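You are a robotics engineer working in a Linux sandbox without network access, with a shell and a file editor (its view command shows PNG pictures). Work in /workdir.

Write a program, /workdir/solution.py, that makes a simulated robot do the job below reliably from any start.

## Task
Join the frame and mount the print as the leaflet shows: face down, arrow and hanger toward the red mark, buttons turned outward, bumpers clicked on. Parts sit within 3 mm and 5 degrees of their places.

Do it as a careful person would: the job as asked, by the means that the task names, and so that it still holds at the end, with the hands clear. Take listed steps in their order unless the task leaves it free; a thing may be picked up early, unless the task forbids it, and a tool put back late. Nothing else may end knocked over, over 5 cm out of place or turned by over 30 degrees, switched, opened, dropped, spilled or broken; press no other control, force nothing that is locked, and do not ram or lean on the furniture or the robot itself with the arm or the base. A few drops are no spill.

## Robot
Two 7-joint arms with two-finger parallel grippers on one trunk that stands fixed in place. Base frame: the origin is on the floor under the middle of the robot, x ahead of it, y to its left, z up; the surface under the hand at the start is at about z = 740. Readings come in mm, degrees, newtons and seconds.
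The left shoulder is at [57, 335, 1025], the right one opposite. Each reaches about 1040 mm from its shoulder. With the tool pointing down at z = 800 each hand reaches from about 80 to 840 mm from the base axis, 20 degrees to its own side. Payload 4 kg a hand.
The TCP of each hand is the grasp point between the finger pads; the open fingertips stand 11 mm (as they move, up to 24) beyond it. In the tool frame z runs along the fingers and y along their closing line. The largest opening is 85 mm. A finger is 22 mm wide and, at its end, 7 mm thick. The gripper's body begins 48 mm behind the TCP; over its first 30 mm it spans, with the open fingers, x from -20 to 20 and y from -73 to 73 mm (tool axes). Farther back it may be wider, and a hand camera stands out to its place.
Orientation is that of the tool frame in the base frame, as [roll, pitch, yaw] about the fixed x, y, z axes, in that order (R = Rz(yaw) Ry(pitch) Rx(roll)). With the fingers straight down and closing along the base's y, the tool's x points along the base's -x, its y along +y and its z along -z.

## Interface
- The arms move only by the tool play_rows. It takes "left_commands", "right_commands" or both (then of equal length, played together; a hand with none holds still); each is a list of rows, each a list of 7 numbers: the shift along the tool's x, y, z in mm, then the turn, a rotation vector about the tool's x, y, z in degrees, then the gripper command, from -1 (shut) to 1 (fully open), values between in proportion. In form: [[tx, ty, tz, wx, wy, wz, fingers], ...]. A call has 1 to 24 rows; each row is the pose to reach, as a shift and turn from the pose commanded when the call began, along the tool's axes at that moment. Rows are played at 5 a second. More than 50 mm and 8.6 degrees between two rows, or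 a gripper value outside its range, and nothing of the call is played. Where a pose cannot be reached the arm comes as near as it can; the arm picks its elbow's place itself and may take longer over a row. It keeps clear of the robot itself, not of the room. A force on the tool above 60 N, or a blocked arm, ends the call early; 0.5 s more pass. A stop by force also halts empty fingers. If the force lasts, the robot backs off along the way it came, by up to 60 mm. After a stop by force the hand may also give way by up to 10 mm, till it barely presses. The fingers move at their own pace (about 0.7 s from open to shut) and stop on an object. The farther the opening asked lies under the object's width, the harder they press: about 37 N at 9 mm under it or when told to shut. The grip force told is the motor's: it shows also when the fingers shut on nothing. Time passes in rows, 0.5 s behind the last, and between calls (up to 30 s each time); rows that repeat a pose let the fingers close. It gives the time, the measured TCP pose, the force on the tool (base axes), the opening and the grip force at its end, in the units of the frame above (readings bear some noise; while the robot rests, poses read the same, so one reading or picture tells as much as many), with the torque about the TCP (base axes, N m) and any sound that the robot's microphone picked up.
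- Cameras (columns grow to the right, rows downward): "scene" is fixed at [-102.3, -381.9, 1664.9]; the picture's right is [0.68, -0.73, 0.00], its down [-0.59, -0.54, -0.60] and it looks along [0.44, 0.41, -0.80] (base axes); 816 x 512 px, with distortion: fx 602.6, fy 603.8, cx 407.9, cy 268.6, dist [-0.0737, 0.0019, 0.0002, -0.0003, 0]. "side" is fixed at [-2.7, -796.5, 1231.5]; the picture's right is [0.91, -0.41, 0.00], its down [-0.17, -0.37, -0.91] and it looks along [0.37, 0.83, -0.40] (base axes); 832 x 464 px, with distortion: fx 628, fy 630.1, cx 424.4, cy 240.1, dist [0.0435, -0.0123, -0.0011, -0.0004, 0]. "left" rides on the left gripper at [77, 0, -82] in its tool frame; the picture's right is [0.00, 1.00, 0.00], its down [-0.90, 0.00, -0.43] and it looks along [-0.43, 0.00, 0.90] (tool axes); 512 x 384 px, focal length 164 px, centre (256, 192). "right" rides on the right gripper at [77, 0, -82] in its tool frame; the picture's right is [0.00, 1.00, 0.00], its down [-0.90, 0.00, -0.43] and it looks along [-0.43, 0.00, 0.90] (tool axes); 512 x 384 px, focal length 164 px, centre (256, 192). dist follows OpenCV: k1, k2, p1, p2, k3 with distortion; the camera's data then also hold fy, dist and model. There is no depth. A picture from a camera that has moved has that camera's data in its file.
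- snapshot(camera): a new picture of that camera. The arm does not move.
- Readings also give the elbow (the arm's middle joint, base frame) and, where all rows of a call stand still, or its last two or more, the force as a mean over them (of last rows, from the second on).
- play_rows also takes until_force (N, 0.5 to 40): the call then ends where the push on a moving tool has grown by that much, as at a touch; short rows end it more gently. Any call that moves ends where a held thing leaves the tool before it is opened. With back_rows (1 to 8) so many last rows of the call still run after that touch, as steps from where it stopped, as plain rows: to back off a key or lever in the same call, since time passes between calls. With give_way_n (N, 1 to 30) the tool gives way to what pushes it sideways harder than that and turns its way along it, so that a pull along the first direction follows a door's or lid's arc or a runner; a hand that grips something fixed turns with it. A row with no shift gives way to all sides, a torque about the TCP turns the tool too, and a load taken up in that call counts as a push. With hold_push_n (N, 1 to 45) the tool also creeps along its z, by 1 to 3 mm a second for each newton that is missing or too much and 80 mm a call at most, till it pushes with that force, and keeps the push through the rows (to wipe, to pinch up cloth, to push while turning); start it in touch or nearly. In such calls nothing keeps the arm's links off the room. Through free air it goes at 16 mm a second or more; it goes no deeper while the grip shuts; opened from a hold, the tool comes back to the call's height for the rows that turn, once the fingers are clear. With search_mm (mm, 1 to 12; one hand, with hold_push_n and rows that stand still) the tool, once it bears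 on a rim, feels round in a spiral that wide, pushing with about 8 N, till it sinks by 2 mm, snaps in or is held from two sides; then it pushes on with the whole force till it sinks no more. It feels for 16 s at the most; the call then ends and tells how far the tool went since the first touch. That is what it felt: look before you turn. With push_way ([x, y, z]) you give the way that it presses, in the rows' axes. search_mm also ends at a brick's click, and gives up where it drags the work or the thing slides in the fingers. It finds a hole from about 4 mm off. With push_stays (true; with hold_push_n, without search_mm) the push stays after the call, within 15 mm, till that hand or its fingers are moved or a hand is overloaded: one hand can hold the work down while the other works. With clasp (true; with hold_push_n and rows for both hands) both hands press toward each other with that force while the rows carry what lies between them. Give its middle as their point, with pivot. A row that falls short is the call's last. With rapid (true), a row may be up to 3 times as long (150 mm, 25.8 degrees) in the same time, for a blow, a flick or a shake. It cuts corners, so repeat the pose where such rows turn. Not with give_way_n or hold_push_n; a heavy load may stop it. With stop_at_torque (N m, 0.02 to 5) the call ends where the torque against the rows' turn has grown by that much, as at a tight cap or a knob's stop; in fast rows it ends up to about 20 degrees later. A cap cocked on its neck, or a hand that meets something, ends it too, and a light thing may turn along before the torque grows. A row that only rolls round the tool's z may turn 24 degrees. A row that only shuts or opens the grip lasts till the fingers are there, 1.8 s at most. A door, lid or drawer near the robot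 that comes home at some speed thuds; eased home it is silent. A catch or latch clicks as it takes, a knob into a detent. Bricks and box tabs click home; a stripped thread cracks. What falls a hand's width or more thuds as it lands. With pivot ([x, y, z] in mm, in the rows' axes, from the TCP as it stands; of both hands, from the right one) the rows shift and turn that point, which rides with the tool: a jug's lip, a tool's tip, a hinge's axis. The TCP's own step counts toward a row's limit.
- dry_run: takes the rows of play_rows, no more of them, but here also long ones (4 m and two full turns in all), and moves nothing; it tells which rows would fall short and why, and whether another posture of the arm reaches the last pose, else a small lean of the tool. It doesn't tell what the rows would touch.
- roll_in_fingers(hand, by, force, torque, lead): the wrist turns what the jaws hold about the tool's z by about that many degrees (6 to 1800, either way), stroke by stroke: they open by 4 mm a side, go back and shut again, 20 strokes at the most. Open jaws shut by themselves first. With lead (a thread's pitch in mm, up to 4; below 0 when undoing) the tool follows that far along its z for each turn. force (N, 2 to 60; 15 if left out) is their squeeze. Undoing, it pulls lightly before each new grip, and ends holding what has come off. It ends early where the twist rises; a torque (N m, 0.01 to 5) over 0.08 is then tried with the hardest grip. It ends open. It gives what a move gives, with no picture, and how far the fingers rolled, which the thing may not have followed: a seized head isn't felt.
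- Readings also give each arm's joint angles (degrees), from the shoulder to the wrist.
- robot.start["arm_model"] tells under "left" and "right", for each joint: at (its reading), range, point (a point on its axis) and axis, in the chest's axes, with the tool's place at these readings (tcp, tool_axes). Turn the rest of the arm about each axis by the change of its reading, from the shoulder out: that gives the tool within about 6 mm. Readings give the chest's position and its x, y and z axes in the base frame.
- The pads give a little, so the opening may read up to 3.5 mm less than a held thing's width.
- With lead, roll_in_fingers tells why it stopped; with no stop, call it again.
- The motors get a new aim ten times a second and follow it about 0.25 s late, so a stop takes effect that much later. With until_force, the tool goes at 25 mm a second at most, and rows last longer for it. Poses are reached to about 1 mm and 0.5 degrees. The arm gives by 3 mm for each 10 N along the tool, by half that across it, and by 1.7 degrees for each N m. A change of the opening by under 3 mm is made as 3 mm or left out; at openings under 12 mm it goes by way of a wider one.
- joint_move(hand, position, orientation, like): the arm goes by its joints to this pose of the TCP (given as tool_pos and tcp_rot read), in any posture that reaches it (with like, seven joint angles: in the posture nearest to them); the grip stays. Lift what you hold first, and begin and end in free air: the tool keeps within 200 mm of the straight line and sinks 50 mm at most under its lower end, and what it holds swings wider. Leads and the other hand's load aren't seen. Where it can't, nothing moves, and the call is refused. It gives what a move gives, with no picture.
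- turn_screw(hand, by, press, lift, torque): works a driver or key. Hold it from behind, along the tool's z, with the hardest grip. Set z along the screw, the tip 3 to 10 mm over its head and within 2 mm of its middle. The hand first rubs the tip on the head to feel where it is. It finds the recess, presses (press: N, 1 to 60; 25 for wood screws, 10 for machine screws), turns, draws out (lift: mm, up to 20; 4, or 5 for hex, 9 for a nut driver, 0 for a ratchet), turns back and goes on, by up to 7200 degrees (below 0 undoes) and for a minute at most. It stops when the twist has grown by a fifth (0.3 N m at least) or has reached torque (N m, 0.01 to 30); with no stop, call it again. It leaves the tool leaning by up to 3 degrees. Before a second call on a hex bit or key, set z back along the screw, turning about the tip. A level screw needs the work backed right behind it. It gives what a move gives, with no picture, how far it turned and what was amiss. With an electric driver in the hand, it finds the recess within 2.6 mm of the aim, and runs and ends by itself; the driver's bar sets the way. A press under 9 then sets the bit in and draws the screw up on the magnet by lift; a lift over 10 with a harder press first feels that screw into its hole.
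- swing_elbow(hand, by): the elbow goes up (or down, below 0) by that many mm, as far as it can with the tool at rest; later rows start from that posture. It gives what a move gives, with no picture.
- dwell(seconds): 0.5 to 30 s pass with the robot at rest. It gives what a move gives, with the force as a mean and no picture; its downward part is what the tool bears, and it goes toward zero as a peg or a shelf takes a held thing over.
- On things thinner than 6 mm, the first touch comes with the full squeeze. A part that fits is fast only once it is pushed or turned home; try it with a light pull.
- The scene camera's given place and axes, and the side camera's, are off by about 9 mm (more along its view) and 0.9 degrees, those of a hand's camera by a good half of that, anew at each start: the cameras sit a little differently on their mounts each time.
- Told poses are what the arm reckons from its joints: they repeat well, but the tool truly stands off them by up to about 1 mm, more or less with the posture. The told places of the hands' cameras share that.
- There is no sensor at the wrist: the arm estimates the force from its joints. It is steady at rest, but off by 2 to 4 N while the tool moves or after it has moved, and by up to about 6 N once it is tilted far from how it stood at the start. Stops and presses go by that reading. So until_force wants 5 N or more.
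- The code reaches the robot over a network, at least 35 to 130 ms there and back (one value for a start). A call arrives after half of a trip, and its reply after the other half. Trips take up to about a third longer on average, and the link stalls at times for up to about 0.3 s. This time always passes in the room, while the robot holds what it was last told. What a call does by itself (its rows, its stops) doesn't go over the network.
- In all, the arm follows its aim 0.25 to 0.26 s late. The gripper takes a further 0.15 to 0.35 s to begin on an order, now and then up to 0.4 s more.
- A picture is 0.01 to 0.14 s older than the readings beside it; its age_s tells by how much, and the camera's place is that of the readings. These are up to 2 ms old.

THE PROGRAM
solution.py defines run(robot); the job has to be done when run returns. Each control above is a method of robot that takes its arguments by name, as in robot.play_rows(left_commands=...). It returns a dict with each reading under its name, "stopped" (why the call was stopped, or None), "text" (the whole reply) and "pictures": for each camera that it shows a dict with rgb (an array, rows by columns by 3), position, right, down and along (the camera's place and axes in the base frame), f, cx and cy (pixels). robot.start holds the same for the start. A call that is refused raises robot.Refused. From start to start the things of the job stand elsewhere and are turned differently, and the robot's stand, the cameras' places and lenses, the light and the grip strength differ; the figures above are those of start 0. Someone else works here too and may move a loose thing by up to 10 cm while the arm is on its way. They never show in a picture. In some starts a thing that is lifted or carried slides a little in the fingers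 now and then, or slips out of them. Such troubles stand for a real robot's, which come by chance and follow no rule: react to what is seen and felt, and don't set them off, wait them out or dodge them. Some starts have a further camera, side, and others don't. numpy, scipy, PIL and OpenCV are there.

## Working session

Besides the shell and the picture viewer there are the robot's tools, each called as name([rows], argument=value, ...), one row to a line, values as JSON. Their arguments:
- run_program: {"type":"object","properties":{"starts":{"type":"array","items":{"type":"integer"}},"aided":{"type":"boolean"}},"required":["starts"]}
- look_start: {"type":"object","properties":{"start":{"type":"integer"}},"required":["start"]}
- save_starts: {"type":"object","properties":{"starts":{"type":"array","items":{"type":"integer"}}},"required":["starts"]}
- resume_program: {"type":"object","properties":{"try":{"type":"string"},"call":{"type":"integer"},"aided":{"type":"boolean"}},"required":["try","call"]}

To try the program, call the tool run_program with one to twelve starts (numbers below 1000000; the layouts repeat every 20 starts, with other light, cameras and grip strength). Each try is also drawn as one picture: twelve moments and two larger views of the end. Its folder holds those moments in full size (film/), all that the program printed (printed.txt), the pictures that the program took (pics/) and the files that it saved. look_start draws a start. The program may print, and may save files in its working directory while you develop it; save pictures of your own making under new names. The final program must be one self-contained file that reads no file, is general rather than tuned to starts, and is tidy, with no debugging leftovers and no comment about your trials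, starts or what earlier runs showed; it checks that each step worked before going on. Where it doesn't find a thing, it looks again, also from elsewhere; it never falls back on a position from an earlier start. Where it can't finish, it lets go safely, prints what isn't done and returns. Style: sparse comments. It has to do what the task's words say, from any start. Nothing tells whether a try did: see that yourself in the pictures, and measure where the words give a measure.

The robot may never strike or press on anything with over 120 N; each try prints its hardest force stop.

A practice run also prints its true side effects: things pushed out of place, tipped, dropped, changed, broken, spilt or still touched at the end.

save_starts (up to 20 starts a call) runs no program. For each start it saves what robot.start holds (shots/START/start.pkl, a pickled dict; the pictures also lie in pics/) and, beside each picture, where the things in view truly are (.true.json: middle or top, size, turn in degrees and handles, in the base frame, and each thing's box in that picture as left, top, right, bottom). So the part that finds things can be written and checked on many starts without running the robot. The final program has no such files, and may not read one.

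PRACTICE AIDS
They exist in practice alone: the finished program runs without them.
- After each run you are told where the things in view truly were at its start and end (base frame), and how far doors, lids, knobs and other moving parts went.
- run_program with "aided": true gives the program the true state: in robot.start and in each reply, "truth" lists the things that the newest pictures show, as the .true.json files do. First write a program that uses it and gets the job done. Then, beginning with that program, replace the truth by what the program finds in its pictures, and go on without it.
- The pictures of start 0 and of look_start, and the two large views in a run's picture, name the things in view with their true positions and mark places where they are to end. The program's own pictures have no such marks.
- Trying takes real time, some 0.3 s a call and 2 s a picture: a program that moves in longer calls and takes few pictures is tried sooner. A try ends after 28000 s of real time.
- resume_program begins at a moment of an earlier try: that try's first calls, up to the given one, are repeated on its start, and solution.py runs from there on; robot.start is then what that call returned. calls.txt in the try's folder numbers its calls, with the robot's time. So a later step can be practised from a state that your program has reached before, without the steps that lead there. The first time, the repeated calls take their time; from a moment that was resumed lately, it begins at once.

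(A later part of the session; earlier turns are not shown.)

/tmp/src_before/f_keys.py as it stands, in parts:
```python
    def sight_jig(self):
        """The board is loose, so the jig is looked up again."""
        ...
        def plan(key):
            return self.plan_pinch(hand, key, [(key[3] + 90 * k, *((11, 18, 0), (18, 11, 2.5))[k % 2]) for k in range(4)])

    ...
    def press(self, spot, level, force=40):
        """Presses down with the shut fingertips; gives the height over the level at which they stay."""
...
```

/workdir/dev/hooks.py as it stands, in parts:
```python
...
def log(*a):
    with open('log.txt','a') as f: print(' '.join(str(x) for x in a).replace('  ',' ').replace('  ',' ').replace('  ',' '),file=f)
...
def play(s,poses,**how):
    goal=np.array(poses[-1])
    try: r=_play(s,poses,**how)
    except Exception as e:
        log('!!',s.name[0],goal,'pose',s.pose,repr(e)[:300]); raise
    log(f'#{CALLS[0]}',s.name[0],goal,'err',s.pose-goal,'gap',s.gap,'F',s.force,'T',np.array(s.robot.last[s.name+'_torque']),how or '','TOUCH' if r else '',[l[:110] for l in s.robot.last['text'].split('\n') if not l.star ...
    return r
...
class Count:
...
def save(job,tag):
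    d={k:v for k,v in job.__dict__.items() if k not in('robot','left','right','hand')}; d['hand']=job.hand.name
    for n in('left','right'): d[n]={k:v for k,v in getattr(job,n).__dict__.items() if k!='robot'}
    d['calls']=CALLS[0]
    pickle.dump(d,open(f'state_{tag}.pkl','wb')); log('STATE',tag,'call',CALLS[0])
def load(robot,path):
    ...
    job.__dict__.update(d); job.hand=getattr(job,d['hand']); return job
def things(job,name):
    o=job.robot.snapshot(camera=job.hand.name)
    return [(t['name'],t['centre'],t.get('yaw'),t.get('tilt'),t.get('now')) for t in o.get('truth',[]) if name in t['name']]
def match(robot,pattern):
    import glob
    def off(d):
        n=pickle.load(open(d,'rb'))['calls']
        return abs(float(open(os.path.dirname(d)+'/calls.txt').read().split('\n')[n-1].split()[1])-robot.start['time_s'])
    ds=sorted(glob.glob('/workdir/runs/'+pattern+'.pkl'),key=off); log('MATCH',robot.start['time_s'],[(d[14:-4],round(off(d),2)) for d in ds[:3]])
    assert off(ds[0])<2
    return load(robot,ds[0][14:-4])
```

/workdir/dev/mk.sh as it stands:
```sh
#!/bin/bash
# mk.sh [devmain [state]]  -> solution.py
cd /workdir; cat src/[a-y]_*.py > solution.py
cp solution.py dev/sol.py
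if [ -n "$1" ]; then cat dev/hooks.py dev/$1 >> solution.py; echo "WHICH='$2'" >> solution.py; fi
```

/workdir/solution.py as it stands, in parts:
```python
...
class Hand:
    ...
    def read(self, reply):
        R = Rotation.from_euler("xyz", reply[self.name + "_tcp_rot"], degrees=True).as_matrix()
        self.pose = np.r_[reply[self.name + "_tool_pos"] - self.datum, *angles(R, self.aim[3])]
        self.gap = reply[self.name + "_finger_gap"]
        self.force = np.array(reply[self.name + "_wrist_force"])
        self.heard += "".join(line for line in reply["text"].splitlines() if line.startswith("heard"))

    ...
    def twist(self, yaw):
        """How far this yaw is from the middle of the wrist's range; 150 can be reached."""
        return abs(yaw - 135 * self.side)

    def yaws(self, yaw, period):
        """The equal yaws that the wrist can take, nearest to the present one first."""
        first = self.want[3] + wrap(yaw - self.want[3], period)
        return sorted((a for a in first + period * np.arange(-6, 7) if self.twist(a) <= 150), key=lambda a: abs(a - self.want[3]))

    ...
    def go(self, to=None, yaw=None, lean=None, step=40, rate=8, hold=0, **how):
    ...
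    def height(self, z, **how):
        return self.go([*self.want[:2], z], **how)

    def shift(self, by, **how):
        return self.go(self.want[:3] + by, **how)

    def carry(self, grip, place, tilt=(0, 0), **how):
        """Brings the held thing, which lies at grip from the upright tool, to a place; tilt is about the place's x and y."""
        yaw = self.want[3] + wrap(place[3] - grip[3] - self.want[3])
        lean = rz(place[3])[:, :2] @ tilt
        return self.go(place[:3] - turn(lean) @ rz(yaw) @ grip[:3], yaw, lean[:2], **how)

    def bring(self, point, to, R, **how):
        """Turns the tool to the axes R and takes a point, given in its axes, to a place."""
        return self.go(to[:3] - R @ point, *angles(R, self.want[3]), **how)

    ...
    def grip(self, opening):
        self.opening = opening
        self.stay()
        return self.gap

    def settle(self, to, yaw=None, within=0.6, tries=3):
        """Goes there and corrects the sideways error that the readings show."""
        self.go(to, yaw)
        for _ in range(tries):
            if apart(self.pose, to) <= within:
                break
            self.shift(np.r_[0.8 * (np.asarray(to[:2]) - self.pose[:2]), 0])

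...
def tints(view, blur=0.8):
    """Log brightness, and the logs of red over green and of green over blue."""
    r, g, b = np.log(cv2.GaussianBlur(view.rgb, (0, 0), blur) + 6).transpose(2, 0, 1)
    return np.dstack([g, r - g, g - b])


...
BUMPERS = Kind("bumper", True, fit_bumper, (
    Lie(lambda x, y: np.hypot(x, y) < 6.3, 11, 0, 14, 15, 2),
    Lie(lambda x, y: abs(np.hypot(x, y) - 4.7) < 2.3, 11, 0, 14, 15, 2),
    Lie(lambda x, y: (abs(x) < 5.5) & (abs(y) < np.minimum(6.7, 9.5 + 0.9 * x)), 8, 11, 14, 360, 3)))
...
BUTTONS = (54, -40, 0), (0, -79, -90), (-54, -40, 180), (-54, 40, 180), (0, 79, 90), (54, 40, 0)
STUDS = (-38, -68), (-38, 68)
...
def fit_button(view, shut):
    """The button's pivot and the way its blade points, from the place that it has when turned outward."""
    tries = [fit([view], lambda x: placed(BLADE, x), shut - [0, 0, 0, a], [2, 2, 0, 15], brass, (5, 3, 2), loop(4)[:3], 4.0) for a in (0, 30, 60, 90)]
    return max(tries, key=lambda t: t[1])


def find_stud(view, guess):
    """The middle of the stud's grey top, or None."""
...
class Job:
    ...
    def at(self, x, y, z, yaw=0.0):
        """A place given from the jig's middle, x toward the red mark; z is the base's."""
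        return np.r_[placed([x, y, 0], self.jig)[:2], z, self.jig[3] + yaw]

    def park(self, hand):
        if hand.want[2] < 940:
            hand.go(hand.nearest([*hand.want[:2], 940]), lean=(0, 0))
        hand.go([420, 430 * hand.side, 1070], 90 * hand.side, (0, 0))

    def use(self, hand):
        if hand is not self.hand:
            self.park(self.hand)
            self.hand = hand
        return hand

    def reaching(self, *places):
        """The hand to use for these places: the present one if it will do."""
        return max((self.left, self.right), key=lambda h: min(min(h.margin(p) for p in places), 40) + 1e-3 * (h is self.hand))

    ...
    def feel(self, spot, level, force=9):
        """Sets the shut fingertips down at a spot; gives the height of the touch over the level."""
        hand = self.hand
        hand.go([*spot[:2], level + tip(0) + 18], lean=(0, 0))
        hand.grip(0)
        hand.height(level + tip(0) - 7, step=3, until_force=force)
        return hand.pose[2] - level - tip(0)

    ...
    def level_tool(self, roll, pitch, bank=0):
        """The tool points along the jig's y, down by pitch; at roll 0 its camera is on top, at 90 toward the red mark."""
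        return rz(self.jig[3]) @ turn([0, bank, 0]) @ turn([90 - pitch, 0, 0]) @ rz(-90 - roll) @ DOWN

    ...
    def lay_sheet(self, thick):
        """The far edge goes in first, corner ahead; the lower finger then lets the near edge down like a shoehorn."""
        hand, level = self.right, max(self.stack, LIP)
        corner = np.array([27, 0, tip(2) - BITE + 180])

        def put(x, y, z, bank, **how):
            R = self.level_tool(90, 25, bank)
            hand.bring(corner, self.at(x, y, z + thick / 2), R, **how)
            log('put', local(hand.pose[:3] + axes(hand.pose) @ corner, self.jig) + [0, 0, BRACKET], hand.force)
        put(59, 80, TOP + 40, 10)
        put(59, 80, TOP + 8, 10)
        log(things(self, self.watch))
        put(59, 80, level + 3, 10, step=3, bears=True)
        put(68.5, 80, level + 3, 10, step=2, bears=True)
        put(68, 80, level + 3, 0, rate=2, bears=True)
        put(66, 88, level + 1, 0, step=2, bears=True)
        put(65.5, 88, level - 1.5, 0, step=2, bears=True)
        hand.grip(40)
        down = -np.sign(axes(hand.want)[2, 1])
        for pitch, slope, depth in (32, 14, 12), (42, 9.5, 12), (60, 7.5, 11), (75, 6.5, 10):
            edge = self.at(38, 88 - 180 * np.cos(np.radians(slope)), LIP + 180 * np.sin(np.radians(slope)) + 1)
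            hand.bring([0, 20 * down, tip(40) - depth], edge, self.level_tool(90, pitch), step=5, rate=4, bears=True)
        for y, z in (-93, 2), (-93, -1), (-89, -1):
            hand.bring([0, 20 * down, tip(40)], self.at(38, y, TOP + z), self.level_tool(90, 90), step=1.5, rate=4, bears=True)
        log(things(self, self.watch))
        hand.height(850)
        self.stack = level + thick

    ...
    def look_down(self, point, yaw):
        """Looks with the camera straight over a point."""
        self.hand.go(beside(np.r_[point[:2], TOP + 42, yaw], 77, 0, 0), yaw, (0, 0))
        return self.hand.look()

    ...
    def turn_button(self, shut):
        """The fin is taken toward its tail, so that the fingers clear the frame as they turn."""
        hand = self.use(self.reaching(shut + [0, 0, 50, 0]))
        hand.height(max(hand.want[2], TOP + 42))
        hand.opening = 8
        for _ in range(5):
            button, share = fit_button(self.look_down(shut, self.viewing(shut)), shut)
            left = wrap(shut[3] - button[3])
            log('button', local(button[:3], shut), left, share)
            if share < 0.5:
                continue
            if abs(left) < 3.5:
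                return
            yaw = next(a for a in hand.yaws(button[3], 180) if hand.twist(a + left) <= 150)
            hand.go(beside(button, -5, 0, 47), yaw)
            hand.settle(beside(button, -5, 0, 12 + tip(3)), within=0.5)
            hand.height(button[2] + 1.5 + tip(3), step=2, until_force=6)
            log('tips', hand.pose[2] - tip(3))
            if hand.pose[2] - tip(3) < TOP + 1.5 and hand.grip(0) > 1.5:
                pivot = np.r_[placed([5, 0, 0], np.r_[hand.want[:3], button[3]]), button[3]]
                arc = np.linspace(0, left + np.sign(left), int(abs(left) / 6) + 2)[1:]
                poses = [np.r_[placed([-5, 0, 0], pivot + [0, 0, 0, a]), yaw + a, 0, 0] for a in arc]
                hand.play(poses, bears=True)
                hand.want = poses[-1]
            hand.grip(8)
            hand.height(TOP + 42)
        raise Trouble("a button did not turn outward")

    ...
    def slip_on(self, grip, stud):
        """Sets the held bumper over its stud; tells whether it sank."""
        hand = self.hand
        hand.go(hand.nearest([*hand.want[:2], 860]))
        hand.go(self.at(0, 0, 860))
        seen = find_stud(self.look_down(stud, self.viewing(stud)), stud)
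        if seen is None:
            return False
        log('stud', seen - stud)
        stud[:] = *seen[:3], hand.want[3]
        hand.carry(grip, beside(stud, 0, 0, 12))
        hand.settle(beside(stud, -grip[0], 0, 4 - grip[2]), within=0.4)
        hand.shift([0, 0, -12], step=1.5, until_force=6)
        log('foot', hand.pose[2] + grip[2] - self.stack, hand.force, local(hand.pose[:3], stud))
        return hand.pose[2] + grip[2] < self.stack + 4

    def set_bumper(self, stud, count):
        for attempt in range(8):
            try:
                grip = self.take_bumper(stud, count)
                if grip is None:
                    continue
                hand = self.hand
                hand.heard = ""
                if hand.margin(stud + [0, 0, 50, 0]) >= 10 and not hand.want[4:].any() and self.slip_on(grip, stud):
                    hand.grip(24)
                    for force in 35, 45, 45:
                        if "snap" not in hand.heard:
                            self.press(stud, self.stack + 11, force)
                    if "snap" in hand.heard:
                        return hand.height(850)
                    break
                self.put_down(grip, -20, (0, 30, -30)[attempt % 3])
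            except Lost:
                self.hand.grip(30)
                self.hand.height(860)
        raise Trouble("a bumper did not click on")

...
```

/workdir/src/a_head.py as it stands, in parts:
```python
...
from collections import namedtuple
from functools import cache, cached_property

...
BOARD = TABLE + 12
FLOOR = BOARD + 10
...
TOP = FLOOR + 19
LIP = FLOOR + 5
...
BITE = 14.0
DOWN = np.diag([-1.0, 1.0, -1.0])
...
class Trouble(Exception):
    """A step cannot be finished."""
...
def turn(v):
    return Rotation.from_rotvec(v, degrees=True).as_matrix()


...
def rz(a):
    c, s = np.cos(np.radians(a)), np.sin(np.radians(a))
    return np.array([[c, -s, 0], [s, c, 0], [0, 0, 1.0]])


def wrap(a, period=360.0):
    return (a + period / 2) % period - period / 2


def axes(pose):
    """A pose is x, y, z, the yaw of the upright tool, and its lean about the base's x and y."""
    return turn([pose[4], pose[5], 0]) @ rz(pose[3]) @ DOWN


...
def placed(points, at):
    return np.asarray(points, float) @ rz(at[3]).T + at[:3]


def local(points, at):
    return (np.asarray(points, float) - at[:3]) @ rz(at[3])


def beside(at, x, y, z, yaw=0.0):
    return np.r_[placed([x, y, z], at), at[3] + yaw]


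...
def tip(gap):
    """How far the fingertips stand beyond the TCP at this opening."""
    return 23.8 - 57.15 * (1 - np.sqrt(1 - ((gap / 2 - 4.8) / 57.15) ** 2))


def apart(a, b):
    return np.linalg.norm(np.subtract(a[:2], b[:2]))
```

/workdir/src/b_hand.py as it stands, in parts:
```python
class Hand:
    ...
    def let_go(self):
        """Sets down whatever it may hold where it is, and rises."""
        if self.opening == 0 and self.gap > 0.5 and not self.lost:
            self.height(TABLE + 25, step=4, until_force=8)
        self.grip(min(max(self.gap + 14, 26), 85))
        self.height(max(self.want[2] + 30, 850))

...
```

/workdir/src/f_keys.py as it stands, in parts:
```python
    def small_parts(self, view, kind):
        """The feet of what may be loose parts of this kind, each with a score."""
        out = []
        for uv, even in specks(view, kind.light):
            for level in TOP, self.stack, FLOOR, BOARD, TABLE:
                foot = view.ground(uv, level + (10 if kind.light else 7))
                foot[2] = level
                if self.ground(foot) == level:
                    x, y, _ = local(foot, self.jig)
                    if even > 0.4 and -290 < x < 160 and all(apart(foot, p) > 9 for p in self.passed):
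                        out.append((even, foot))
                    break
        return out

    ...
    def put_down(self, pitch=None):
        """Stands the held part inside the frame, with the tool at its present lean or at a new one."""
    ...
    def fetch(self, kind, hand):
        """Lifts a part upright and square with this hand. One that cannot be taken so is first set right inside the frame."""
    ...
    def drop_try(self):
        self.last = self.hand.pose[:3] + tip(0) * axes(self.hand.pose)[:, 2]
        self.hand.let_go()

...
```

```bash
cd /workdir; cat > src/g_sheets.py <<'E'

    def level_tool(self, roll, pitch, bank=0):
        """The tool points along the jig's y, down by pitch; at roll 0 its camera is on top, at 90 toward the red mark."""
        return rz(self.jig[3]) @ turn([0, bank, 0]) @ turn([90 - pitch, 0, 0]) @ rz(-90 - roll) @ DOWN

    def turn_round(self, x, y, thick):
        """The left hand lifts a sheet out of its rack by the top edge and turns it half round."""
        hand = self.left
        hand.opening = 26
        hand.go(self.at(x, y, 960), self.jig[3] + 90, (0, 0))
        hand.height(BOARD + 145 + tip(2))
        if hand.height(BOARD + 110 + tip(2), step=5, until_force=7) or hand.grip(0) < 0.4 * thick:
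            raise Trouble("a sheet was not gripped by its top edge")
        hand.shift([0, 0, 140])
        hand.go(yaw=self.jig[3] + 270)

    def take_sheet(self, x, y, reverse, thick):
        """The right hand takes a sheet by its near edge and brings it over the frame."""
        hand, R, end = self.use(self.right), self.level_tool(0, 0), np.array([0, 0, tip(2) - BITE])
        z = BOARD + 103 + 140 * reverse
        hand.go(self.at(0, 0, 930), self.jig[3] - 90)
        if reverse:
            self.turn_round(x, y, thick)
        hand.opening = 26
        hand.bring(end, self.at(x, y - 135, z + 60), R)
        hand.bring(end, self.at(x, y - 120, z), R)
        if hand.bring(end, self.at(x, y - 90, z), R, step=5, until_force=7) or hand.grip(0) < 0.4 * thick:
            raise Trouble("a sheet was not gripped by its near edge")
        log('edge', hand.gap)
        if reverse:
            self.left.grip(30)
            self.left.shift([0, 0, 60])
            self.park(self.left)
        hand.height(max(z, 905), step=15)
        hand.go(self.at(max(x, -110), -30, 930))
        hand.bring(np.zeros(3), self.at(38, -80, 930), self.level_tool(90, 15))

    def lay_sheet(self, thick, level):
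        """The far edge goes in first, corner ahead; the lower finger then lets the near edge down like a shoehorn."""
        hand, corner = self.right, np.array([27, 0, tip(2) - BITE + 180])

        def put(x, y, z, bank, **how):
            hand.bring(corner, self.at(x, y, z + thick / 2), self.level_tool(90, 25, bank), **how)
        put(59, 80, TOP + 40, 10)
        put(59, 80, TOP + 8, 10)
        log(things(self))
        put(59, 80, level + 3, 10, step=3, bears=True)
        put(68.5, 80, level + 3, 10, step=2, bears=True)
        put(68, 80, level + 3, 0, rate=2, bears=True)
        put(66, 88, level + 1, 0, step=2, bears=True)
        put(65.5, 88, level - 1.5, 0, step=2, bears=True)
        hand.grip(40)
        down = -np.sign(axes(hand.want)[2, 1])
        for pitch, slope, depth in (32, 14, 12), (42, 9.5, 12), (60, 7.5, 11), (75, 6.5, 10):
            edge = self.at(38, 88 - 180 * np.cos(np.radians(slope)), LIP + 180 * np.sin(np.radians(slope)) + 1)
            hand.bring([0, 20 * down, tip(40) - depth], edge, self.level_tool(90, pitch), step=5, rate=4, bears=True)
        for y, z in (-93, 2), (-93, -1), (-89, -1):
            hand.bring([0, 20 * down, tip(40)], self.at(38, y, TOP + z), self.level_tool(90, 90), step=1.5, rate=4, bears=True)
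        hand.height(835)

    def bed_sheet(self, level):
        """Feels whether the sheet lies flat in the rebate; one that rides on the frame is slid to and fro till it drops."""
        hand, near, side = self.right, self.at(38, -76, 0), self.at(-50, 0, 0)
        for spot, way in [(near, (0, 8)), (near, (-8, 0)), (near, (8, 0)), (side, (8, 0)), (side, (0, -8))] * 2:
            if max(self.feel(p, level + 5) for p in (side, near)) < -3:
                return hand.height(835)
            self.feel(spot, level + 5)
            hand.shift(rz(self.jig[3]) @ [*way, -0.5], step=2, bears=True)
        raise Trouble("a sheet does not lie flat in the frame")

    def mount_sheet(self, thick):
        self.use(self.right)
        self.sight_jig()
        level = max(self.stack, LIP)
        self.take_sheet(*self.sheets[0], thick)
        self.sheets.pop(0)
        self.lay_sheet(thick, level)
        self.bed_sheet(level + thick)
        self.stack = level + thick

    def mount_print(self):
        self.mount_sheet(1)
        view = self.sight_jig()
        t, seen, grid = view.plan(tints(view), self.at(0, 0, self.stack), (60, 60), 1)
        arrow = grid[seen & (t[..., 1] > 0.6) & (t[..., 2] < 0.3)]
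        log('arrow', len(arrow), arrow.mean(0))
        if len(arrow) < 60 or arrow[:, 0].mean() < 0:
            raise Trouble("the print's arrow is not seen toward the red mark")
E
cat > src/h_back.py <<'E'

    def swing_button(self, button, by):
        """The fin is taken toward its tail, so that the fingers clear the frame as they turn."""
        hand = self.hand
        yaw = next(a for a in hand.yaws(button[3], 180) if hand.twist(a + by) <= 150)
        hand.go(beside(button, -5, 0, 47), yaw)
        hand.settle(beside(button, -5, 0, 12 + tip(3)), within=0.5)
        hand.height(button[2] + 1.5 + tip(3), step=2, until_force=6)
        if hand.pose[2] - tip(3) < TOP + 1.5 and hand.grip(0) > 1.5:
            pivot = np.r_[placed([5, 0, 0], np.r_[hand.want[:3], button[3]]), button[3]]
            arc = np.linspace(0, by + np.sign(by), int(abs(by) / 6) + 2)[1:]
            poses = [np.r_[placed([-5, 0, 0], pivot + [0, 0, 0, a]), yaw + a, 0, 0] for a in arc]
            hand.play(poses, bears=True)
            hand.want = poses[-1]

    def turn_button(self, shut):
        hand = self.use(self.reaching(shut + [0, 0, 50, 0]))
        hand.opening = 8
        for _ in range(6):
            button, share = fit_button(self.look_down(shut), shut)
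            left = wrap(shut[3] - button[3])
            log('button', local(button[:3], shut), left, share)
            if share < 0.5:
                hand.go(yaw=hand.yaws(hand.want[3] + 45, 90)[0])
            elif abs(left) < 3.5:
                return
            else:
                with suppress(Upset):
                    self.swing_button(button, left)
                hand.grip(8)
                hand.height(828)
        raise Trouble("a button did not turn outward")

    def turn_buttons(self):
        self.sight_jig()
        for x, y, yaw in BUTTONS:
            self.turn_button(self.at(x, y, self.stack + 1, yaw))

    def slip_on(self, grip, stud):
        """Sets the held bumper over its stud; tells whether it sank."""
        hand = self.hand
        seen = find_stud(self.look_down(stud), stud)
        if seen is None:
            return False
        log('stud', seen - stud)
        stud[:] = *seen[:3], hand.yaws(self.jig[3], 90)[0]
        hand.carry(grip, beside(stud, 0, 0, 14))
        hand.settle(beside(stud, -grip[0], 0, 5 - grip[2]), within=0.4)
        hand.shift([0, 0, -12], step=1.5, until_force=6)
        log('foot', hand.pose[2] + grip[2] - self.stack, hand.force, local(hand.pose[:3], stud))
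        return hand.pose[2] + grip[2] < self.stack + 4

    def bumper_home(self, stud):
        """Presses on a bumper that stands over the stud; tells whether it has clicked on."""
        hand = self.hand
        for force, more in (35, 0), (45, 0), (45, 2), (0, 0):
            stands = abs(self.feel(stud, self.stack + 11)) < 2.5
            if not (stands and force) or "snap" in hand.heard:
                break
            self.press(force, more)
        hand.height(828)
        return stands and "snap" in hand.heard

    def set_bumper(self, stud):
        hand = self.reaching(stud + [0, 0, 50, 0])
        for _ in range(6):
            hand.heard = ""
            try:
                if not self.slip_on(self.fetch(BUMPERS, hand), stud):
                    hand.height(828)
                    self.put_down()
                    continue
                hand.grip(hand.gap + 8)
                self.last = stud
            except Upset:
                self.drop_try()
            if apart(self.last, stud) < 15 and self.hand is hand and self.bumper_home(stud):
                self.passed.append(stud)
                self.last = None
                return
        raise Trouble("a bumper did not click on")

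    def set_bumpers(self):
        self.sight_jig()
        self.passed = []
        for x, y in STUDS:
            self.set_bumper(self.at(x, y, self.stack + 6))

E
cat > src/y_run.py <<'E'

def run(robot):
    job = Job(robot)
    steps = [("finding the jig and the sheets", job.survey), ("laying the mouldings", job.lay_frame), ("pressing in the keys", job.join_frame),
             ("laying in the acrylic", partial(job.mount_sheet, 2)), ("laying in the mount", partial(job.mount_sheet, 2)),
             ("laying in the print", job.mount_print), ("laying in the back", partial(job.mount_sheet, 3)),
             ("turning the buttons", job.turn_buttons), ("clicking on the bumpers", job.set_bumpers)]
    try:
        while steps:
            steps[0][1]()
            save(job, len(steps))
            steps.pop(0)
    except (Trouble, robot.Refused) as why:
        print(f"Stopped, as {why}. Not done: {', '.join(name for name, _ in steps)}.")
    for hand in job.hand, job.left, job.right:
        with suppress(Trouble, robot.Refused):
            if steps and hand.opening == 0:
                hand.let_go()
            job.park(hand)
E
python - <<'E'
p='/workdir/src/a_head.py'; s=open(p).read()
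s=s.replace("from functools import cache, cached_property","from contextlib import suppress\nfrom functools import cache, cached_property, partial")
open(p,'w').write(s)
p='/workdir/src/f_keys.py'; s=open(p).read()
s=s.replace('''                    if even > 0.4 and -290 < x < 160 and all(''','''                    bracket = level == FLOOR and abs(x) > 55 and abs(y) > 80 and kind.light
                    if even > 0.4 and -290 < x < 160 and not bracket and all(''')
open(p,'w').write(s)
p='/workdir/dev/hooks.py'; s=open(p).read()
a=s.index("def things("); b=s.index("def match(")
s=s[:a]+'''def things(job):
    if 'truth' not in job.hand.robot.start: return ''
    o=job.hand.robot.snapshot(camera=job.hand.name)
    return [(t['name'][:7],t['centre'],t.get('yaw'),t.get('tilt')) for t in o.get('truth',[]) if t.get('tilt',0)%90 and 'button'!=t['name'][-6:]]
'''+s[b:]
s+='''
_run=run
def run(robot):
    try: _run(Count(robot))
    except Exception:
        import traceback; log(traceback.format_exc()); raise
'''
s=s.replace("log('STATE',tag,'call',CALLS[0])","log('STATE',tag,'call',CALLS[0],'t',job.hand.robot.last['time_s'])")
open(p,'w').write(s)
E
cat > dev/none.py <<'E'
E
dev/mk.sh none.py; python -m pyflakes solution.py 2>/dev/null | head; python -c "import solution"
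```

```text
(no output)
```

run_program(starts=[0,5,8,6], aided=true)

```text
start 0: the program crashed; ended at 92 s after 63 calls; force stops 0; side effects: none; picture: runs/031_start0/film.png
truly, at the start (base frame, mm): long moulding middle [515.0, -250.0, 761.0], turned -90.0 degrees; long moulding middle [355.0, -250.0, 761.0], turned -90.0 degrees; short moulding middle [435.0, -250.0, 761.0], turned -90.0 degrees; short moulding middle [285.0, -215.0, 761.0], turned 96.0 degrees; butterfly key middle [283.0, 99.0, 758.0], turned -40.0 degrees; butterfly key middle [429.0, 209.0, 758.0], turned -117.0 degrees; butterfly key middle [257.0, 43.0, 758.0], turned 26.0 degrees; butterfly key middle [252.0, -80.0, 758.0], turned -90.0 degrees; acrylic sheet middle [252.0, 345.0, 817.0], turned -90.0 degrees; large window mount middle [338.0, 345.0, 817.0], turned -90.0 degrees; river print middle [423.0, 345.0, 817.0], turned 90.0 degrees; buttoned back middle [507.0, 345.0, 817.0], turned -90.0 degrees; wall bumper middle [252.0, 75.0, 757.0], turned -90.0 degrees; wall bumper middle [282.0, 4.0, 757.0], turned -77.0 degrees; upper right frame button middle [504.0, 303.0, 871.0], turned to -0.0 degrees (shut 90.0, open 0.0); upper left frame button middle [504.0, 383.0, 871.0], turned to -0.0 degrees (shut 90.0, open 0.0)
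truly, at the end (base frame, mm): long moulding middle [515.0, -250.0, 761.0], turned -90.0 degrees; long moulding middle [355.0, -250.0, 761.0], turned -90.0 degrees; short moulding middle [435.0, -250.0, 761.0], turned -90.0 degrees; short moulding middle [285.0, -215.0, 761.0], turned 96.0 degrees; butterfly key middle [283.0, 99.0, 758.0], turned -40.0 degrees; butterfly key middle [429.0, 209.0, 758.0], turned -117.0 degrees; butterfly key middle [257.0, 43.0, 758.0], turned 26.0 degrees; butterfly key middle [252.0, -80.0, 758.0], turned -90.0 degrees; acrylic sheet middle [252.0, 345.0, 817.0], turned -90.0 degrees; large window mount middle [338.0, 345.0, 817.0], turned -90.0 degrees; river print middle [423.0, 345.0, 817.0], turned 90.0 degrees; buttoned back middle [507.0, 345.0, 817.0], turned -90.0 degrees; wall bumper middle [252.0, 75.0, 757.0], turned -90.0 degrees; wall bumper middle [282.0, 4.0, 757.0], turned -77.0 degrees; upper left frame button middle [504.0, 383.0, 871.0], turned to -0.0 degrees (shut 90.0, open 0.0); upper right frame button middle [504.0, 303.0, 871.0], turned to -0.0 degrees (shut 90.0, open 0.0)
truly, parts that move: upper right frame button turns from 90 (shut) to 0 (open) degrees: -0 at the start, -0 to -0 on the way, -0 at the end; upper left frame button turns from 90 (shut) to 0 (open) degrees: -0 at the start, -0 to -0 on the way, -0 at the end; right frame button turns from 90 (shut) to 0 (open) degrees: 0 at the start, 0 to 0 on the way, 0 at the end
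Traceback (most recent call last):
  File "solution.py", line 1420, in run
    try: _run(Count(robot))
         ~~~~^^^^^^^^^^^^^^
  File "solution.py", line 1360, in run
    save(job, len(steps))
    ~~~~^^^^^^^^^^^^^^^^^
  File "solution.py", line 1400, in save
    pickle.dump(d,open(f'state_{tag}.pkl','wb')); log('STATE',tag,'call',CALLS[0],'t',job.hand.robot.last['time_s'])
                                                                                      ~~~~~~~~~~~~~~~~~~~^^^^^^^^^^
KeyError: 'time_s'

start 5: the program crashed; ended at 92 s after 63 calls; force stops 0; side effects: none; picture: runs/031_start5/film.png
truly, at the start (base frame, mm): long moulding middle [596.0, -341.0, 761.0], turned -120.0 degrees; long moulding middle [432.0, -268.0, 761.0], turned 93.0 degrees; short moulding middle [485.0, -300.0, 761.0], turned -90.0 degrees; short moulding middle [304.0, -382.0, 761.0], turned -76.0 degrees; butterfly key middle [424.0, 157.0, 758.0], turned 65.0 degrees; butterfly key middle [560.0, 160.0, 758.0], turned 83.0 degrees; butterfly key middle [341.0, -156.0, 758.0], turned 177.0 degrees; butterfly key middle [312.0, -94.0, 758.0], turned 51.0 degrees; acrylic sheet middle [302.0, 295.0, 817.0], turned -90.0 degrees; large window mount middle [388.0, 295.0, 817.0], turned -90.0 degrees; river print middle [473.0, 295.0, 817.0], turned 90.0 degrees; buttoned back middle [557.0, 295.0, 817.0], turned -90.0 degrees; wall bumper middle [335.0, 4.0, 757.0], turned 79.0 degrees; wall bumper middle [302.0, -25.0, 757.0], turned -90.0 degrees; upper right frame button middle [554.0, 253.0, 871.0], turned to -0.0 degrees (shut 90.0, open 0.0); right frame button middle [555.0, 216.0, 815.0], turned to 0.0 degrees (shut 90.0, open 0.0)
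truly, at the end (base frame, mm): long moulding middle [596.0, -341.0, 761.0], turned -120.0 degrees; long moulding middle [432.0, -268.0, 761.0], turned 93.0 degrees; short moulding middle [485.0, -300.0, 761.0], turned -90.0 degrees; short moulding middle [304.0, -382.0, 761.0], turned -76.0 degrees; butterfly key middle [424.0, 157.0, 758.0], turned 65.0 degrees; butterfly key middle [560.0, 160.0, 758.0], turned 83.0 degrees; butterfly key middle [341.0, -156.0, 758.0], turned 177.0 degrees; butterfly key middle [312.0, -94.0, 758.0], turned 51.0 degrees; acrylic sheet middle [302.0, 295.0, 817.0], turned -90.0 degrees; large window mount middle [388.0, 295.0, 817.0], turned -90.0 degrees; river print middle [473.0, 295.0, 817.0], turned 90.0 degrees; buttoned back middle [557.0, 295.0, 817.0], turned -90.0 degrees; wall bumper middle [335.0, 4.0, 757.0], turned 79.0 degrees; wall bumper middle [302.0, -25.0, 757.0], turned -90.0 degrees; upper left frame button middle [554.0, 333.0, 871.0], turned to -0.0 degrees (shut 90.0, open 0.0); upper right frame button middle [554.0, 253.0, 871.0], turned to -0.0 degrees (shut 90.0, open 0.0)
truly, parts that move: upper right frame button turns from 90 (shut) to 0 (open) degrees: -0 at the start, -0 to -0 on the way, -0 at the end; right frame button turns from 90 (shut) to 0 (open) degrees: 0 at the start, 0 to 0 on the way, 0 at the end; upper left frame button turns from 90 (shut) to 0 (open) degrees: -0 at the start, -0 to -0 on the way, -0 at the end; left frame button turns from 90 (shut) to 0 (open) degrees: 0 at the start, 0 to 0 on the way, 0 at the end
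Traceback (most recent call last):
  File "solution.py", line 1420, in run
    try: _run(Count(robot))
         ~~~~^^^^^^^^^^^^^^
  File "solution.py", line 1360, in run
    save(job, len(steps))
    ~~~~^^^^^^^^^^^^^^^^^
  File "solution.py", line 1400, in save
    pickle.dump(d,open(f'state_{tag}.pkl','wb')); log('STATE',tag,'call',CALLS[0],'t',job.hand.robot.last['time_s'])
                                                                                      ~~~~~~~~~~~~~~~~~~~^^^^^^^^^^
KeyError: 'time_s'

start 8: the program crashed; ended at 91 s after 63 calls; force stops 0; side effects: none; picture: runs/031_start8/film.png
truly, at the start (base frame, mm): long moulding middle [565.0, -150.0, 761.0], turned -90.0 degrees; long moulding middle [405.0, -150.0, 761.0], turned -90.0 degrees; short moulding middle [486.0, -156.0, 761.0], turned 77.0 degrees; short moulding middle [314.0, -216.0, 761.0], turned 105.0 degrees; butterfly key middle [323.0, 254.0, 758.0], turned 88.0 degrees; butterfly key middle [375.0, 308.0, 758.0], turned -27.0 degrees; butterfly key middle [335.0, 56.0, 758.0], turned -3.0 degrees; butterfly key middle [309.0, 210.0, 758.0], turned -162.0 degrees; acrylic sheet middle [302.0, 445.0, 817.0], turned -90.0 degrees; large window mount middle [388.0, 445.0, 817.0], turned -90.0 degrees; river print middle [473.0, 445.0, 817.0], turned 90.0 degrees; buttoned back middle [557.0, 445.0, 817.0], turned -90.0 degrees; wall bumper middle [343.0, -9.0, 757.0], turned 177.0 degrees; wall bumper middle [328.0, 88.0, 757.0], turned -87.0 degrees; upper right frame button middle [554.0, 403.0, 871.0], turned to -0.0 degrees (shut 90.0, open 0.0); right frame button middle [555.0, 366.0, 815.0], turned to 0.0 degrees (shut 90.0, open 0.0)
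truly, at the end (base frame, mm): long moulding middle [565.0, -150.0, 761.0], turned -90.0 degrees; long moulding middle [405.0, -150.0, 761.0], turned -90.0 degrees; short moulding middle [486.0, -156.0, 761.0], turned 77.0 degrees; short moulding middle [314.0, -216.0, 761.0], turned 105.0 degrees; butterfly key middle [323.0, 254.0, 758.0], turned 88.0 degrees; butterfly key middle [375.0, 308.0, 758.0], turned -27.0 degrees; butterfly key middle [335.0, 56.0, 758.0], turned -3.0 degrees; butterfly key middle [309.0, 210.0, 758.0], turned -162.0 degrees; acrylic sheet middle [302.0, 445.0, 817.0], turned -90.0 degrees; large window mount middle [388.0, 445.0, 817.0], turned -90.0 degrees; river print middle [473.0, 445.0, 817.0], turned 90.0 degrees; buttoned back middle [557.0, 445.0, 817.0], turned -90.0 degrees; wall bumper middle [343.0, -9.0, 757.0], turned 177.0 degrees; wall bumper middle [328.0, 88.0, 757.0], turned -87.0 degrees; upper left frame button middle [554.0, 483.0, 871.0], turned to -0.0 degrees (shut 90.0, open 0.0); upper right frame button middle [554.0, 403.0, 871.0], turned to -0.0 degrees (shut 90.0, open 0.0)
truly, parts that move: upper right frame button turns from 90 (shut) to 0 (open) degrees: -0 at the start, -0 to -0 on the way, -0 at the end; right frame button turns from 90 (shut) to 0 (open) degrees: 0 at the start, 0 to 0 on the way, 0 at the end; upper left frame button turns from 90 (shut) to 0 (open) degrees: -0 at the start, -0 to -0 on the way, -0 at the end
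Traceback (most recent call last):
  File "solution.py", line 1420, in run
    try: _run(Count(robot))
         ~~~~^^^^^^^^^^^^^^
  File "solution.py", line 1360, in run
    save(job, len(steps))
    ~~~~^^^^^^^^^^^^^^^^^
  File "solution.py", line 1400, in save
    pickle.dump(d,open(f'state_{tag}.pkl','wb')); log('STATE',tag,'call',CALLS[0],'t',job.hand.robot.last['time_s'])
                                                                                      ~~~~~~~~~~~~~~~~~~~^^^^^^^^^^
KeyError: 'time_s'

start 6: the program crashed; ended at 100 s after 63 calls; force stops 0; side effects: none; picture: runs/031_start6/film.png
truly, at the start (base frame, mm): long moulding middle [565.0, -350.0, 761.0], turned -90.0 degrees; long moulding middle [405.0, -350.0, 761.0], turned -90.0 degrees; short moulding middle [487.0, -448.0, 761.0], turned 89.0 degrees; short moulding middle [281.0, -281.0, 761.0], turned 102.0 degrees; butterfly key middle [310.0, 96.0, 758.0], turned -23.0 degrees; butterfly key middle [324.0, 26.0, 758.0], turned -63.0 degrees; butterfly key middle [333.0, -62.0, 758.0], turned 3.0 degrees; butterfly key middle [589.0, -207.0, 758.0], turned -127.0 degrees; acrylic sheet middle [302.0, 245.0, 817.0], turned -90.0 degrees; large window mount middle [388.0, 245.0, 817.0], turned -90.0 degrees; river print middle [473.0, 245.0, 817.0], turned 90.0 degrees; buttoned back middle [557.0, 245.0, 817.0], turned -90.0 degrees; wall bumper middle [339.0, -117.0, 757.0], turned 174.0 degrees; wall bumper middle [302.0, -8.0, 757.0], turned 0.0 degrees; joining jig middle [467.0, -50.0, 761.0], turned -90.0 degrees; joining board middle [437.0, -50.0, 755.0], turned -90.0 degrees
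truly, at the end (base frame, mm): long moulding middle [565.0, -350.0, 761.0], turned -90.0 degrees; long moulding middle [405.0, -350.0, 761.0], turned -90.0 degrees; short moulding middle [487.0, -448.0, 761.0], turned 89.0 degrees; short moulding middle [281.0, -281.0, 761.0], turned 102.0 degrees; butterfly key middle [310.0, 96.0, 758.0], turned -23.0 degrees; butterfly key middle [324.0, 26.0, 758.0], turned -63.0 degrees; butterfly key middle [333.0, -62.0, 758.0], turned 3.0 degrees; butterfly key middle [589.0, -207.0, 758.0], turned -127.0 degrees; acrylic sheet middle [302.0, 245.0, 817.0], turned -90.0 degrees; large window mount middle [388.0, 245.0, 817.0], turned -90.0 degrees; river print middle [473.0, 245.0, 817.0], turned 90.0 degrees; buttoned back middle [557.0, 245.0, 817.0], turned -90.0 degrees; wall bumper middle [339.0, -117.0, 757.0], turned 174.0 degrees; wall bumper middle [302.0, -8.0, 757.0], turned 0.0 degrees; upper left frame button middle [554.0, 283.0, 871.0], turned to -0.0 degrees (shut 90.0, open 0.0); upper right frame button middle [554.0, 203.0, 871.0], turned to -0.0 degrees (shut 90.0, open 0.0)
truly, parts that move: upper left frame button turns from 90 (shut) to 0 (open) degrees: -0 at the start, -0 to -0 on the way, -0 at the end; left frame button turns from 90 (shut) to 0 (open) degrees: 0 at the start, 0 to 0 on the way, 0 at the end; upper right frame button turns from 90 (shut) to 0 (open) degrees: -0 at the start, -0 to -0 on the way, -0 at the end; right frame button turns from 90 (shut) to 0 (open) degrees: 0 at the start, 0 to 0 on the way, 0 at the end
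Traceback (most recent call last):
  File "solution.py", line 1420, in run
    try: _run(Count(robot))
         ~~~~^^^^^^^^^^^^^^
  File "solution.py", line 1360, in run
    save(job, len(steps))
    ~~~~^^^^^^^^^^^^^^^^^
  File "solution.py", line 1400, in save
    pickle.dump(d,open(f'state_{tag}.pkl','wb')); log('STATE',tag,'call',CALLS[0],'t',job.hand.robot.last['time_s'])
                                                                                      ~~~~~~~~~~~~~~~~~~~^^^^^^^^^^
KeyError: 'time_s'
```

```bash
cd /workdir; sed -i "s/,'t',job.hand.robot.last\['time_s'\])/)/" dev/hooks.py; dev/mk.sh none.py; grep -hE "^(sheets|named)" runs/031_*/log.txt
```

```text
sheets [ 6.89 295.11 0.52 -77.95 294.56 0.5 92.05 295.31 0.46 -164.56 297.24 0.43]
named [-164.56 297.24 0. -77.95 294.56 0. 6.89 295.11 1. 92.05 295.31 0. ]
sheets [ -77.97 295.15 0.54 6.71 295.33 0.54 92.11 295.33 0.5 -164.91 295.55 0.48]
named [-164.91 295.55 0. -77.97 295.15 0. 6.71 295.33 1. 92.11 295.33 0. ]
sheets [ 7.23 295.29 0.52 -77.75 295.07 0.48 92.53 295.28 0.45 -164.21 297.23 0.44]
named [-164.21 297.23 0. -77.75 295.07 0. 7.23 295.29 1. 92.53 295.28 0. ]
sheets [ -78.52 294.59 0.52 6.22 295.13 0.5 -165.33 295.6 0.46 91.78 295.67 0.45]
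named [-165.33 295.6 0. -78.52 294.59 0. 6.22 295.13 1. 91.78 295.67 0. ]
```

run_program(starts=[0], aided=true)

```text
start 0: the program ran to its end; ended at 617 s after 469 calls; force stops 0; side effects: none; picture: runs/032_start0/film.png
truly, at the start (base frame, mm): long moulding middle [515.0, -250.0, 761.0], turned -90.0 degrees; long moulding middle [355.0, -250.0, 761.0], turned -90.0 degrees; short moulding middle [435.0, -250.0, 761.0], turned -90.0 degrees; short moulding middle [285.0, -215.0, 761.0], turned 96.0 degrees; butterfly key middle [283.0, 99.0, 758.0], turned -40.0 degrees; butterfly key middle [429.0, 209.0, 758.0], turned -117.0 degrees; butterfly key middle [257.0, 43.0, 758.0], turned 26.0 degrees; butterfly key middle [252.0, -80.0, 758.0], turned -90.0 degrees; acrylic sheet middle [252.0, 345.0, 817.0], turned -90.0 degrees; large window mount middle [338.0, 345.0, 817.0], turned -90.0 degrees; river print middle [423.0, 345.0, 817.0], turned 90.0 degrees; buttoned back middle [507.0, 345.0, 817.0], turned -90.0 degrees; wall bumper middle [252.0, 75.0, 757.0], turned -90.0 degrees; wall bumper middle [282.0, 4.0, 757.0], turned -77.0 degrees; upper right frame button middle [504.0, 303.0, 871.0], turned to -0.0 degrees (shut 90.0, open 0.0); upper left frame button middle [504.0, 383.0, 871.0], turned to -0.0 degrees (shut 90.0, open 0.0)
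truly, at the end (base frame, mm): long moulding middle [494.0, 49.0, 771.0], turned 90.0 degrees; long moulding middle [340.0, 50.0, 771.0], turned -90.0 degrees; short moulding middle [417.0, 152.0, 771.0], turned 180.0 degrees; short moulding middle [418.0, -53.0, 771.0], turned 0.0 degrees; butterfly key middle [283.0, 99.0, 758.0], turned -40.0 degrees; butterfly key middle [429.0, 209.0, 758.0], turned -117.0 degrees; butterfly key middle [336.0, -56.0, 775.0], turned -45.0 degrees; butterfly key middle [498.0, 155.0, 775.0], turned -45.0 degrees; acrylic sheet middle [252.0, 345.0, 817.0], turned -90.0 degrees; large window mount middle [338.0, 345.0, 817.0], turned -90.0 degrees; river print middle [423.0, 345.0, 817.0], turned 90.0 degrees; buttoned back middle [507.0, 345.0, 817.0], turned -90.0 degrees; wall bumper middle [252.0, 75.0, 757.0], turned -90.0 degrees; wall bumper middle [282.0, 4.0, 757.0], turned -77.0 degrees; upper left frame button middle [502.0, 383.0, 871.0], turned to -0.0 degrees (shut 90.0, open 0.0); upper right frame button middle [502.0, 303.0, 871.0], turned to -0.0 degrees (shut 90.0, open 0.0)
truly, parts that move: upper right frame button turns from 90 (shut) to 0 (open) degrees: -0 at the start, -0 to -0 on the way, -0 at the end; upper left frame button turns from 90 (shut) to 0 (open) degrees: -0 at the start, -0 to -0 on the way, -0 at the end; right frame button turns from 90 (shut) to 0 (open) degrees: 0 at the start, 0 to 0 on the way, 0 at the end
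Stopped, as a key could not be picked up. Not done: pressing in the keys, laying in the acrylic, laying in the mount, laying in the print, laying in the back, turning the buttons, clicking on the bumpers.
```

```bash
cd /workdir; sed -n '/STATE 8/,$p' runs/032_start0/log.txt | grep -vE '^(#|VIEW)' | cut -c1-210 | head -70
```

```text
STATE 8 call 194
jig [ 0.26 -0.26 0. 0.24] 1.0
specks [array([253.34, -79.43, 752. , 1. ]), array([258.37, 43.66, 752. , 1. ]), array([286. , 99.4, 752. , 1. ]), array([308.15, -42.63, 752. , 0.73]), array([337. , -53.56, 781. , 0.96]), array([361.22, -31.9
examined [253.34 -79.43 752. ] 0.7869055 [252.27 -80.6 752. 92. ] 0
plan 0.21500000000000014 left [252.27 -80.6 782.3 92. -0. -0. ] 19.0 None
pinch [252.27 -80.6 782.3 92. -0. -0. ] 19.0 seen [252.64 -79.85 752. 90.13] [ 0.38 0.76 0. -1.87] 0.9565217391304348
grip [ -0.74 0. -29.8 0. ] 10.8
socket [-0.12 0.02 0. 0. ] 0.8636363636363636
sunk -5.7999999999999545 [-1.7 0.1 4.8]
socket colour 0.9669317
felt 0.7999999999999545
pressed 781.5 [-9.2 4.7 39.6]
felt 0.8999999999999773
specks [array([258.48, 43.73, 752. , 1. ]), array([286.32, 99.75, 752. , 1. ]), array([308.21, -42.09, 752. , 0.74]), array([320.96, 30.8 , 762. , 0.52]), array([337.02, -53.82, 781. , 0.94]), array([361.39, -3
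examined [258.48 43.73 752. ] 0.74995464 [257.41 42.62 752. 24. ] 0
plan 0.34499999999999986 left [257.41 42.62 782.3 204. 0. -0. ] 19.0 None
pinch [257.41 42.62 782.3 204. 0. -0. ] 19.0 seen [256.99 43.08 752. 27.11] [-0.42 0.46 0. 3.11] 0.7692307692307693
grip [ 0.41 -0. -30. 0. ] 10.8
socket [-0.25 0.99 0. 0. ] 1.0
sunk -6.2000000000000455 [-1. 1.8 5.6]
socket colour 0.98443294
felt 0.8999999999999773
pressed 781.3 [-5.3 7.8 39.7]
felt 0.8999999999999773
specks [array([286.61, 99.69, 752. , 1. ]), array([321.52, 36.34, 762. , 0.52]), array([321.53, 68.68, 762. , 0.51]), array([361.89, -33.94, 762. , 0.59]), array([427.55, 199.43, 752. , 0.48]), array([540.26, -
examined [286.61 99.69 752. ] 0.43184906 [284.62 99.31 752. 52. ] 1
specks [array([289.02, 101.08, 752. , 1. ]), array([321.57, 68.7 , 762. , 0.53]), array([336.75, 154.16, 781. , 0.94]), array([361.66, 132.65, 762. , 0.63]), array([430.63, 209.81, 752. , 1. ]), array([540.4 , 
examined [430.63 209.81 752. ] 0.4878104 [428.7 208.23 752. 68. ] 0
examined [336.75 154.16 781. ] 0.5952702 [336.29 155.45 781. 48. ] 0
plan 0.435 left [336.29 155.45 811.3 48. -0. 0. ] 19.0 None
pinch [336.29 155.45 811.3 48. -0. 0. ] 19.0 seen [336.85 155.01 781. 48.37] [ 0.56 -0.44 0. 0.37] 0.5769230769230769
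grip [ -0.45 -0. -30.7 0. ] 0.0
examined [336.29 155.45 781. 48. ] 0.62932897 [337.22 154.88 781. 44. ] 0
plan 0.44499999999999984 left [337.22 154.88 811.3 224. 0. -0. ] 19.0 None
pinch [337.22 154.88 811.3 224. 0. -0. ] 19.0 seen [336.76 155.25 781. 45.5 ] [-0.46 0.37 0. 1.5 ] 0.5769230769230769
grip [ 0.34 0. -30.7 0. ] 0.0
examined [337.22 154.88 781. 44. ] 0.5718768 [336.23 155.93 781. 44. ] 0
plan 0.445 left [336.23 155.93 811.3 224. 0. -0. ] 19.0 None
pinch [336.23 155.93 811.3 224. 0. -0. ] 19.0 seen [336.77 155.33 781. 45.83] [ 0.54 -0.6 0. 1.83] 0.6153846153846154
grip [ -0.01 -0. -30.6 0. ] 0.0
examined [336.23 155.93 781. 44. ] 0.5783753 [336.06 155.55 781. 48. ] 0
plan 0.435 left [336.06 155.55 811.3 48. -0. 0. ] 19.0 None
pinch [336.06 155.55 811.3 48. -0. 0. ] 19.0 seen [336.56 155.4 781. 44.91] [ 0.5 -0.15 0. -3.09] 0.5217391304347826
grip [ -0.09 0. -30.1 0. ] 0.0
examined [336.06 155.55 781. 48. ] 0.6199428 [336.89 154.75 781. 44. ] 0
plan 0.44499999999999984 left [336.89 154.75 811.3 224. 0. -0. ] 19.0 None
pinch [336.89 154.75 811.3 224. 0. -0. ] 19.0 seen [336.86 155.32 781. 45.4 ] [-0.03 0.57 0. 1.4 ] 0.6153846153846154
grip [ -0.13 0. -30.5 0. ] 0.0
examined [336.89 154.75 781. 44. ] 0.6016941 [336.29 155.77 781. 44. ] 0
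plan 0.445 left [336.29 155.77 811.3 224. 0. -0. ] 19.0 None
pinch [336.29 155.77 811.3 224. 0. -0. ] 19.0 seen [336.91 155.42 781. 44.96] [ 0.63 -0.35 0. 0.96] 0.6153846153846154
grip [ -0.32 0. -30.3 0. ] 0.0
examined [336.29 155.77 781. 44. ] 0.5800082 [336.16 155.79 781. 44. ] 0
plan 0.445 left [336.16 155.79 811.3 224. 0. -0. ] 19.0 None
pinch [336.16 155.79 811.3 224. 0. -0. ] 19.0 seen [336.87 155.51 781. 45.41] [ 0.7 -0.28 0. 1.41] 0.5769230769230769
grip [ -0.2 0. -30.7 0. ] 0.0
examined [336.16 155.79 781. 44. ] 0.59497535 [336.12 155.63 781. 44. ] 0
plan 0.445 left [336.12 155.63 811.3 224. 0. -0. ] 19.0 None
pinch [336.12 155.63 811.3 224. 0. -0. ] 19.0 seen [336.8 155.51 781. 45.7 ] [ 0.67 -0.11 0. 1.7 ] 0.6538461538461539
grip [ 0.13 0. -30.5 0. ] 0.0
examined [336.12 155.63 781. 44. ] 0.59501207 [336.02 155.69 781. 44. ] 0
plan 0.445 left [336.02 155.69 811.3 224. 0. -0. ] 19.0 None
pinch [336.02 155.69 811.3 224. 0. -0. ] 19.0 seen [336.79 155.46 781. 45.74] [ 0.78 -0.24 0. 1.74] 0.5769230769230769
grip [ -0.18 0. -30.6 0. ] 0.0
examined [336.02 155.69 781. 44. ] 0.5998199 [336.21 155.6 781. 44. ] 0
plan 0.445 left [336.21 155.6 811.3 224. 0. -0. ] 19.0 None
pinch [336.21 155.6 811.3 224. 0. -0. ] 19.0 seen [336.8 155.47 781. 44.57] [ 0.59 -0.13 0. 0.57] 0.6153846153846154
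grip [ -0.2 -0. -29.8 0. ] 0.0
examined [336.21 155.6 781. 44. ] 0.5841879 [336.21 155.72 781. 44. ] 0
plan 0.445 left [336.21 155.72 811.3 224. 0. -0. ] 19.0 None
```

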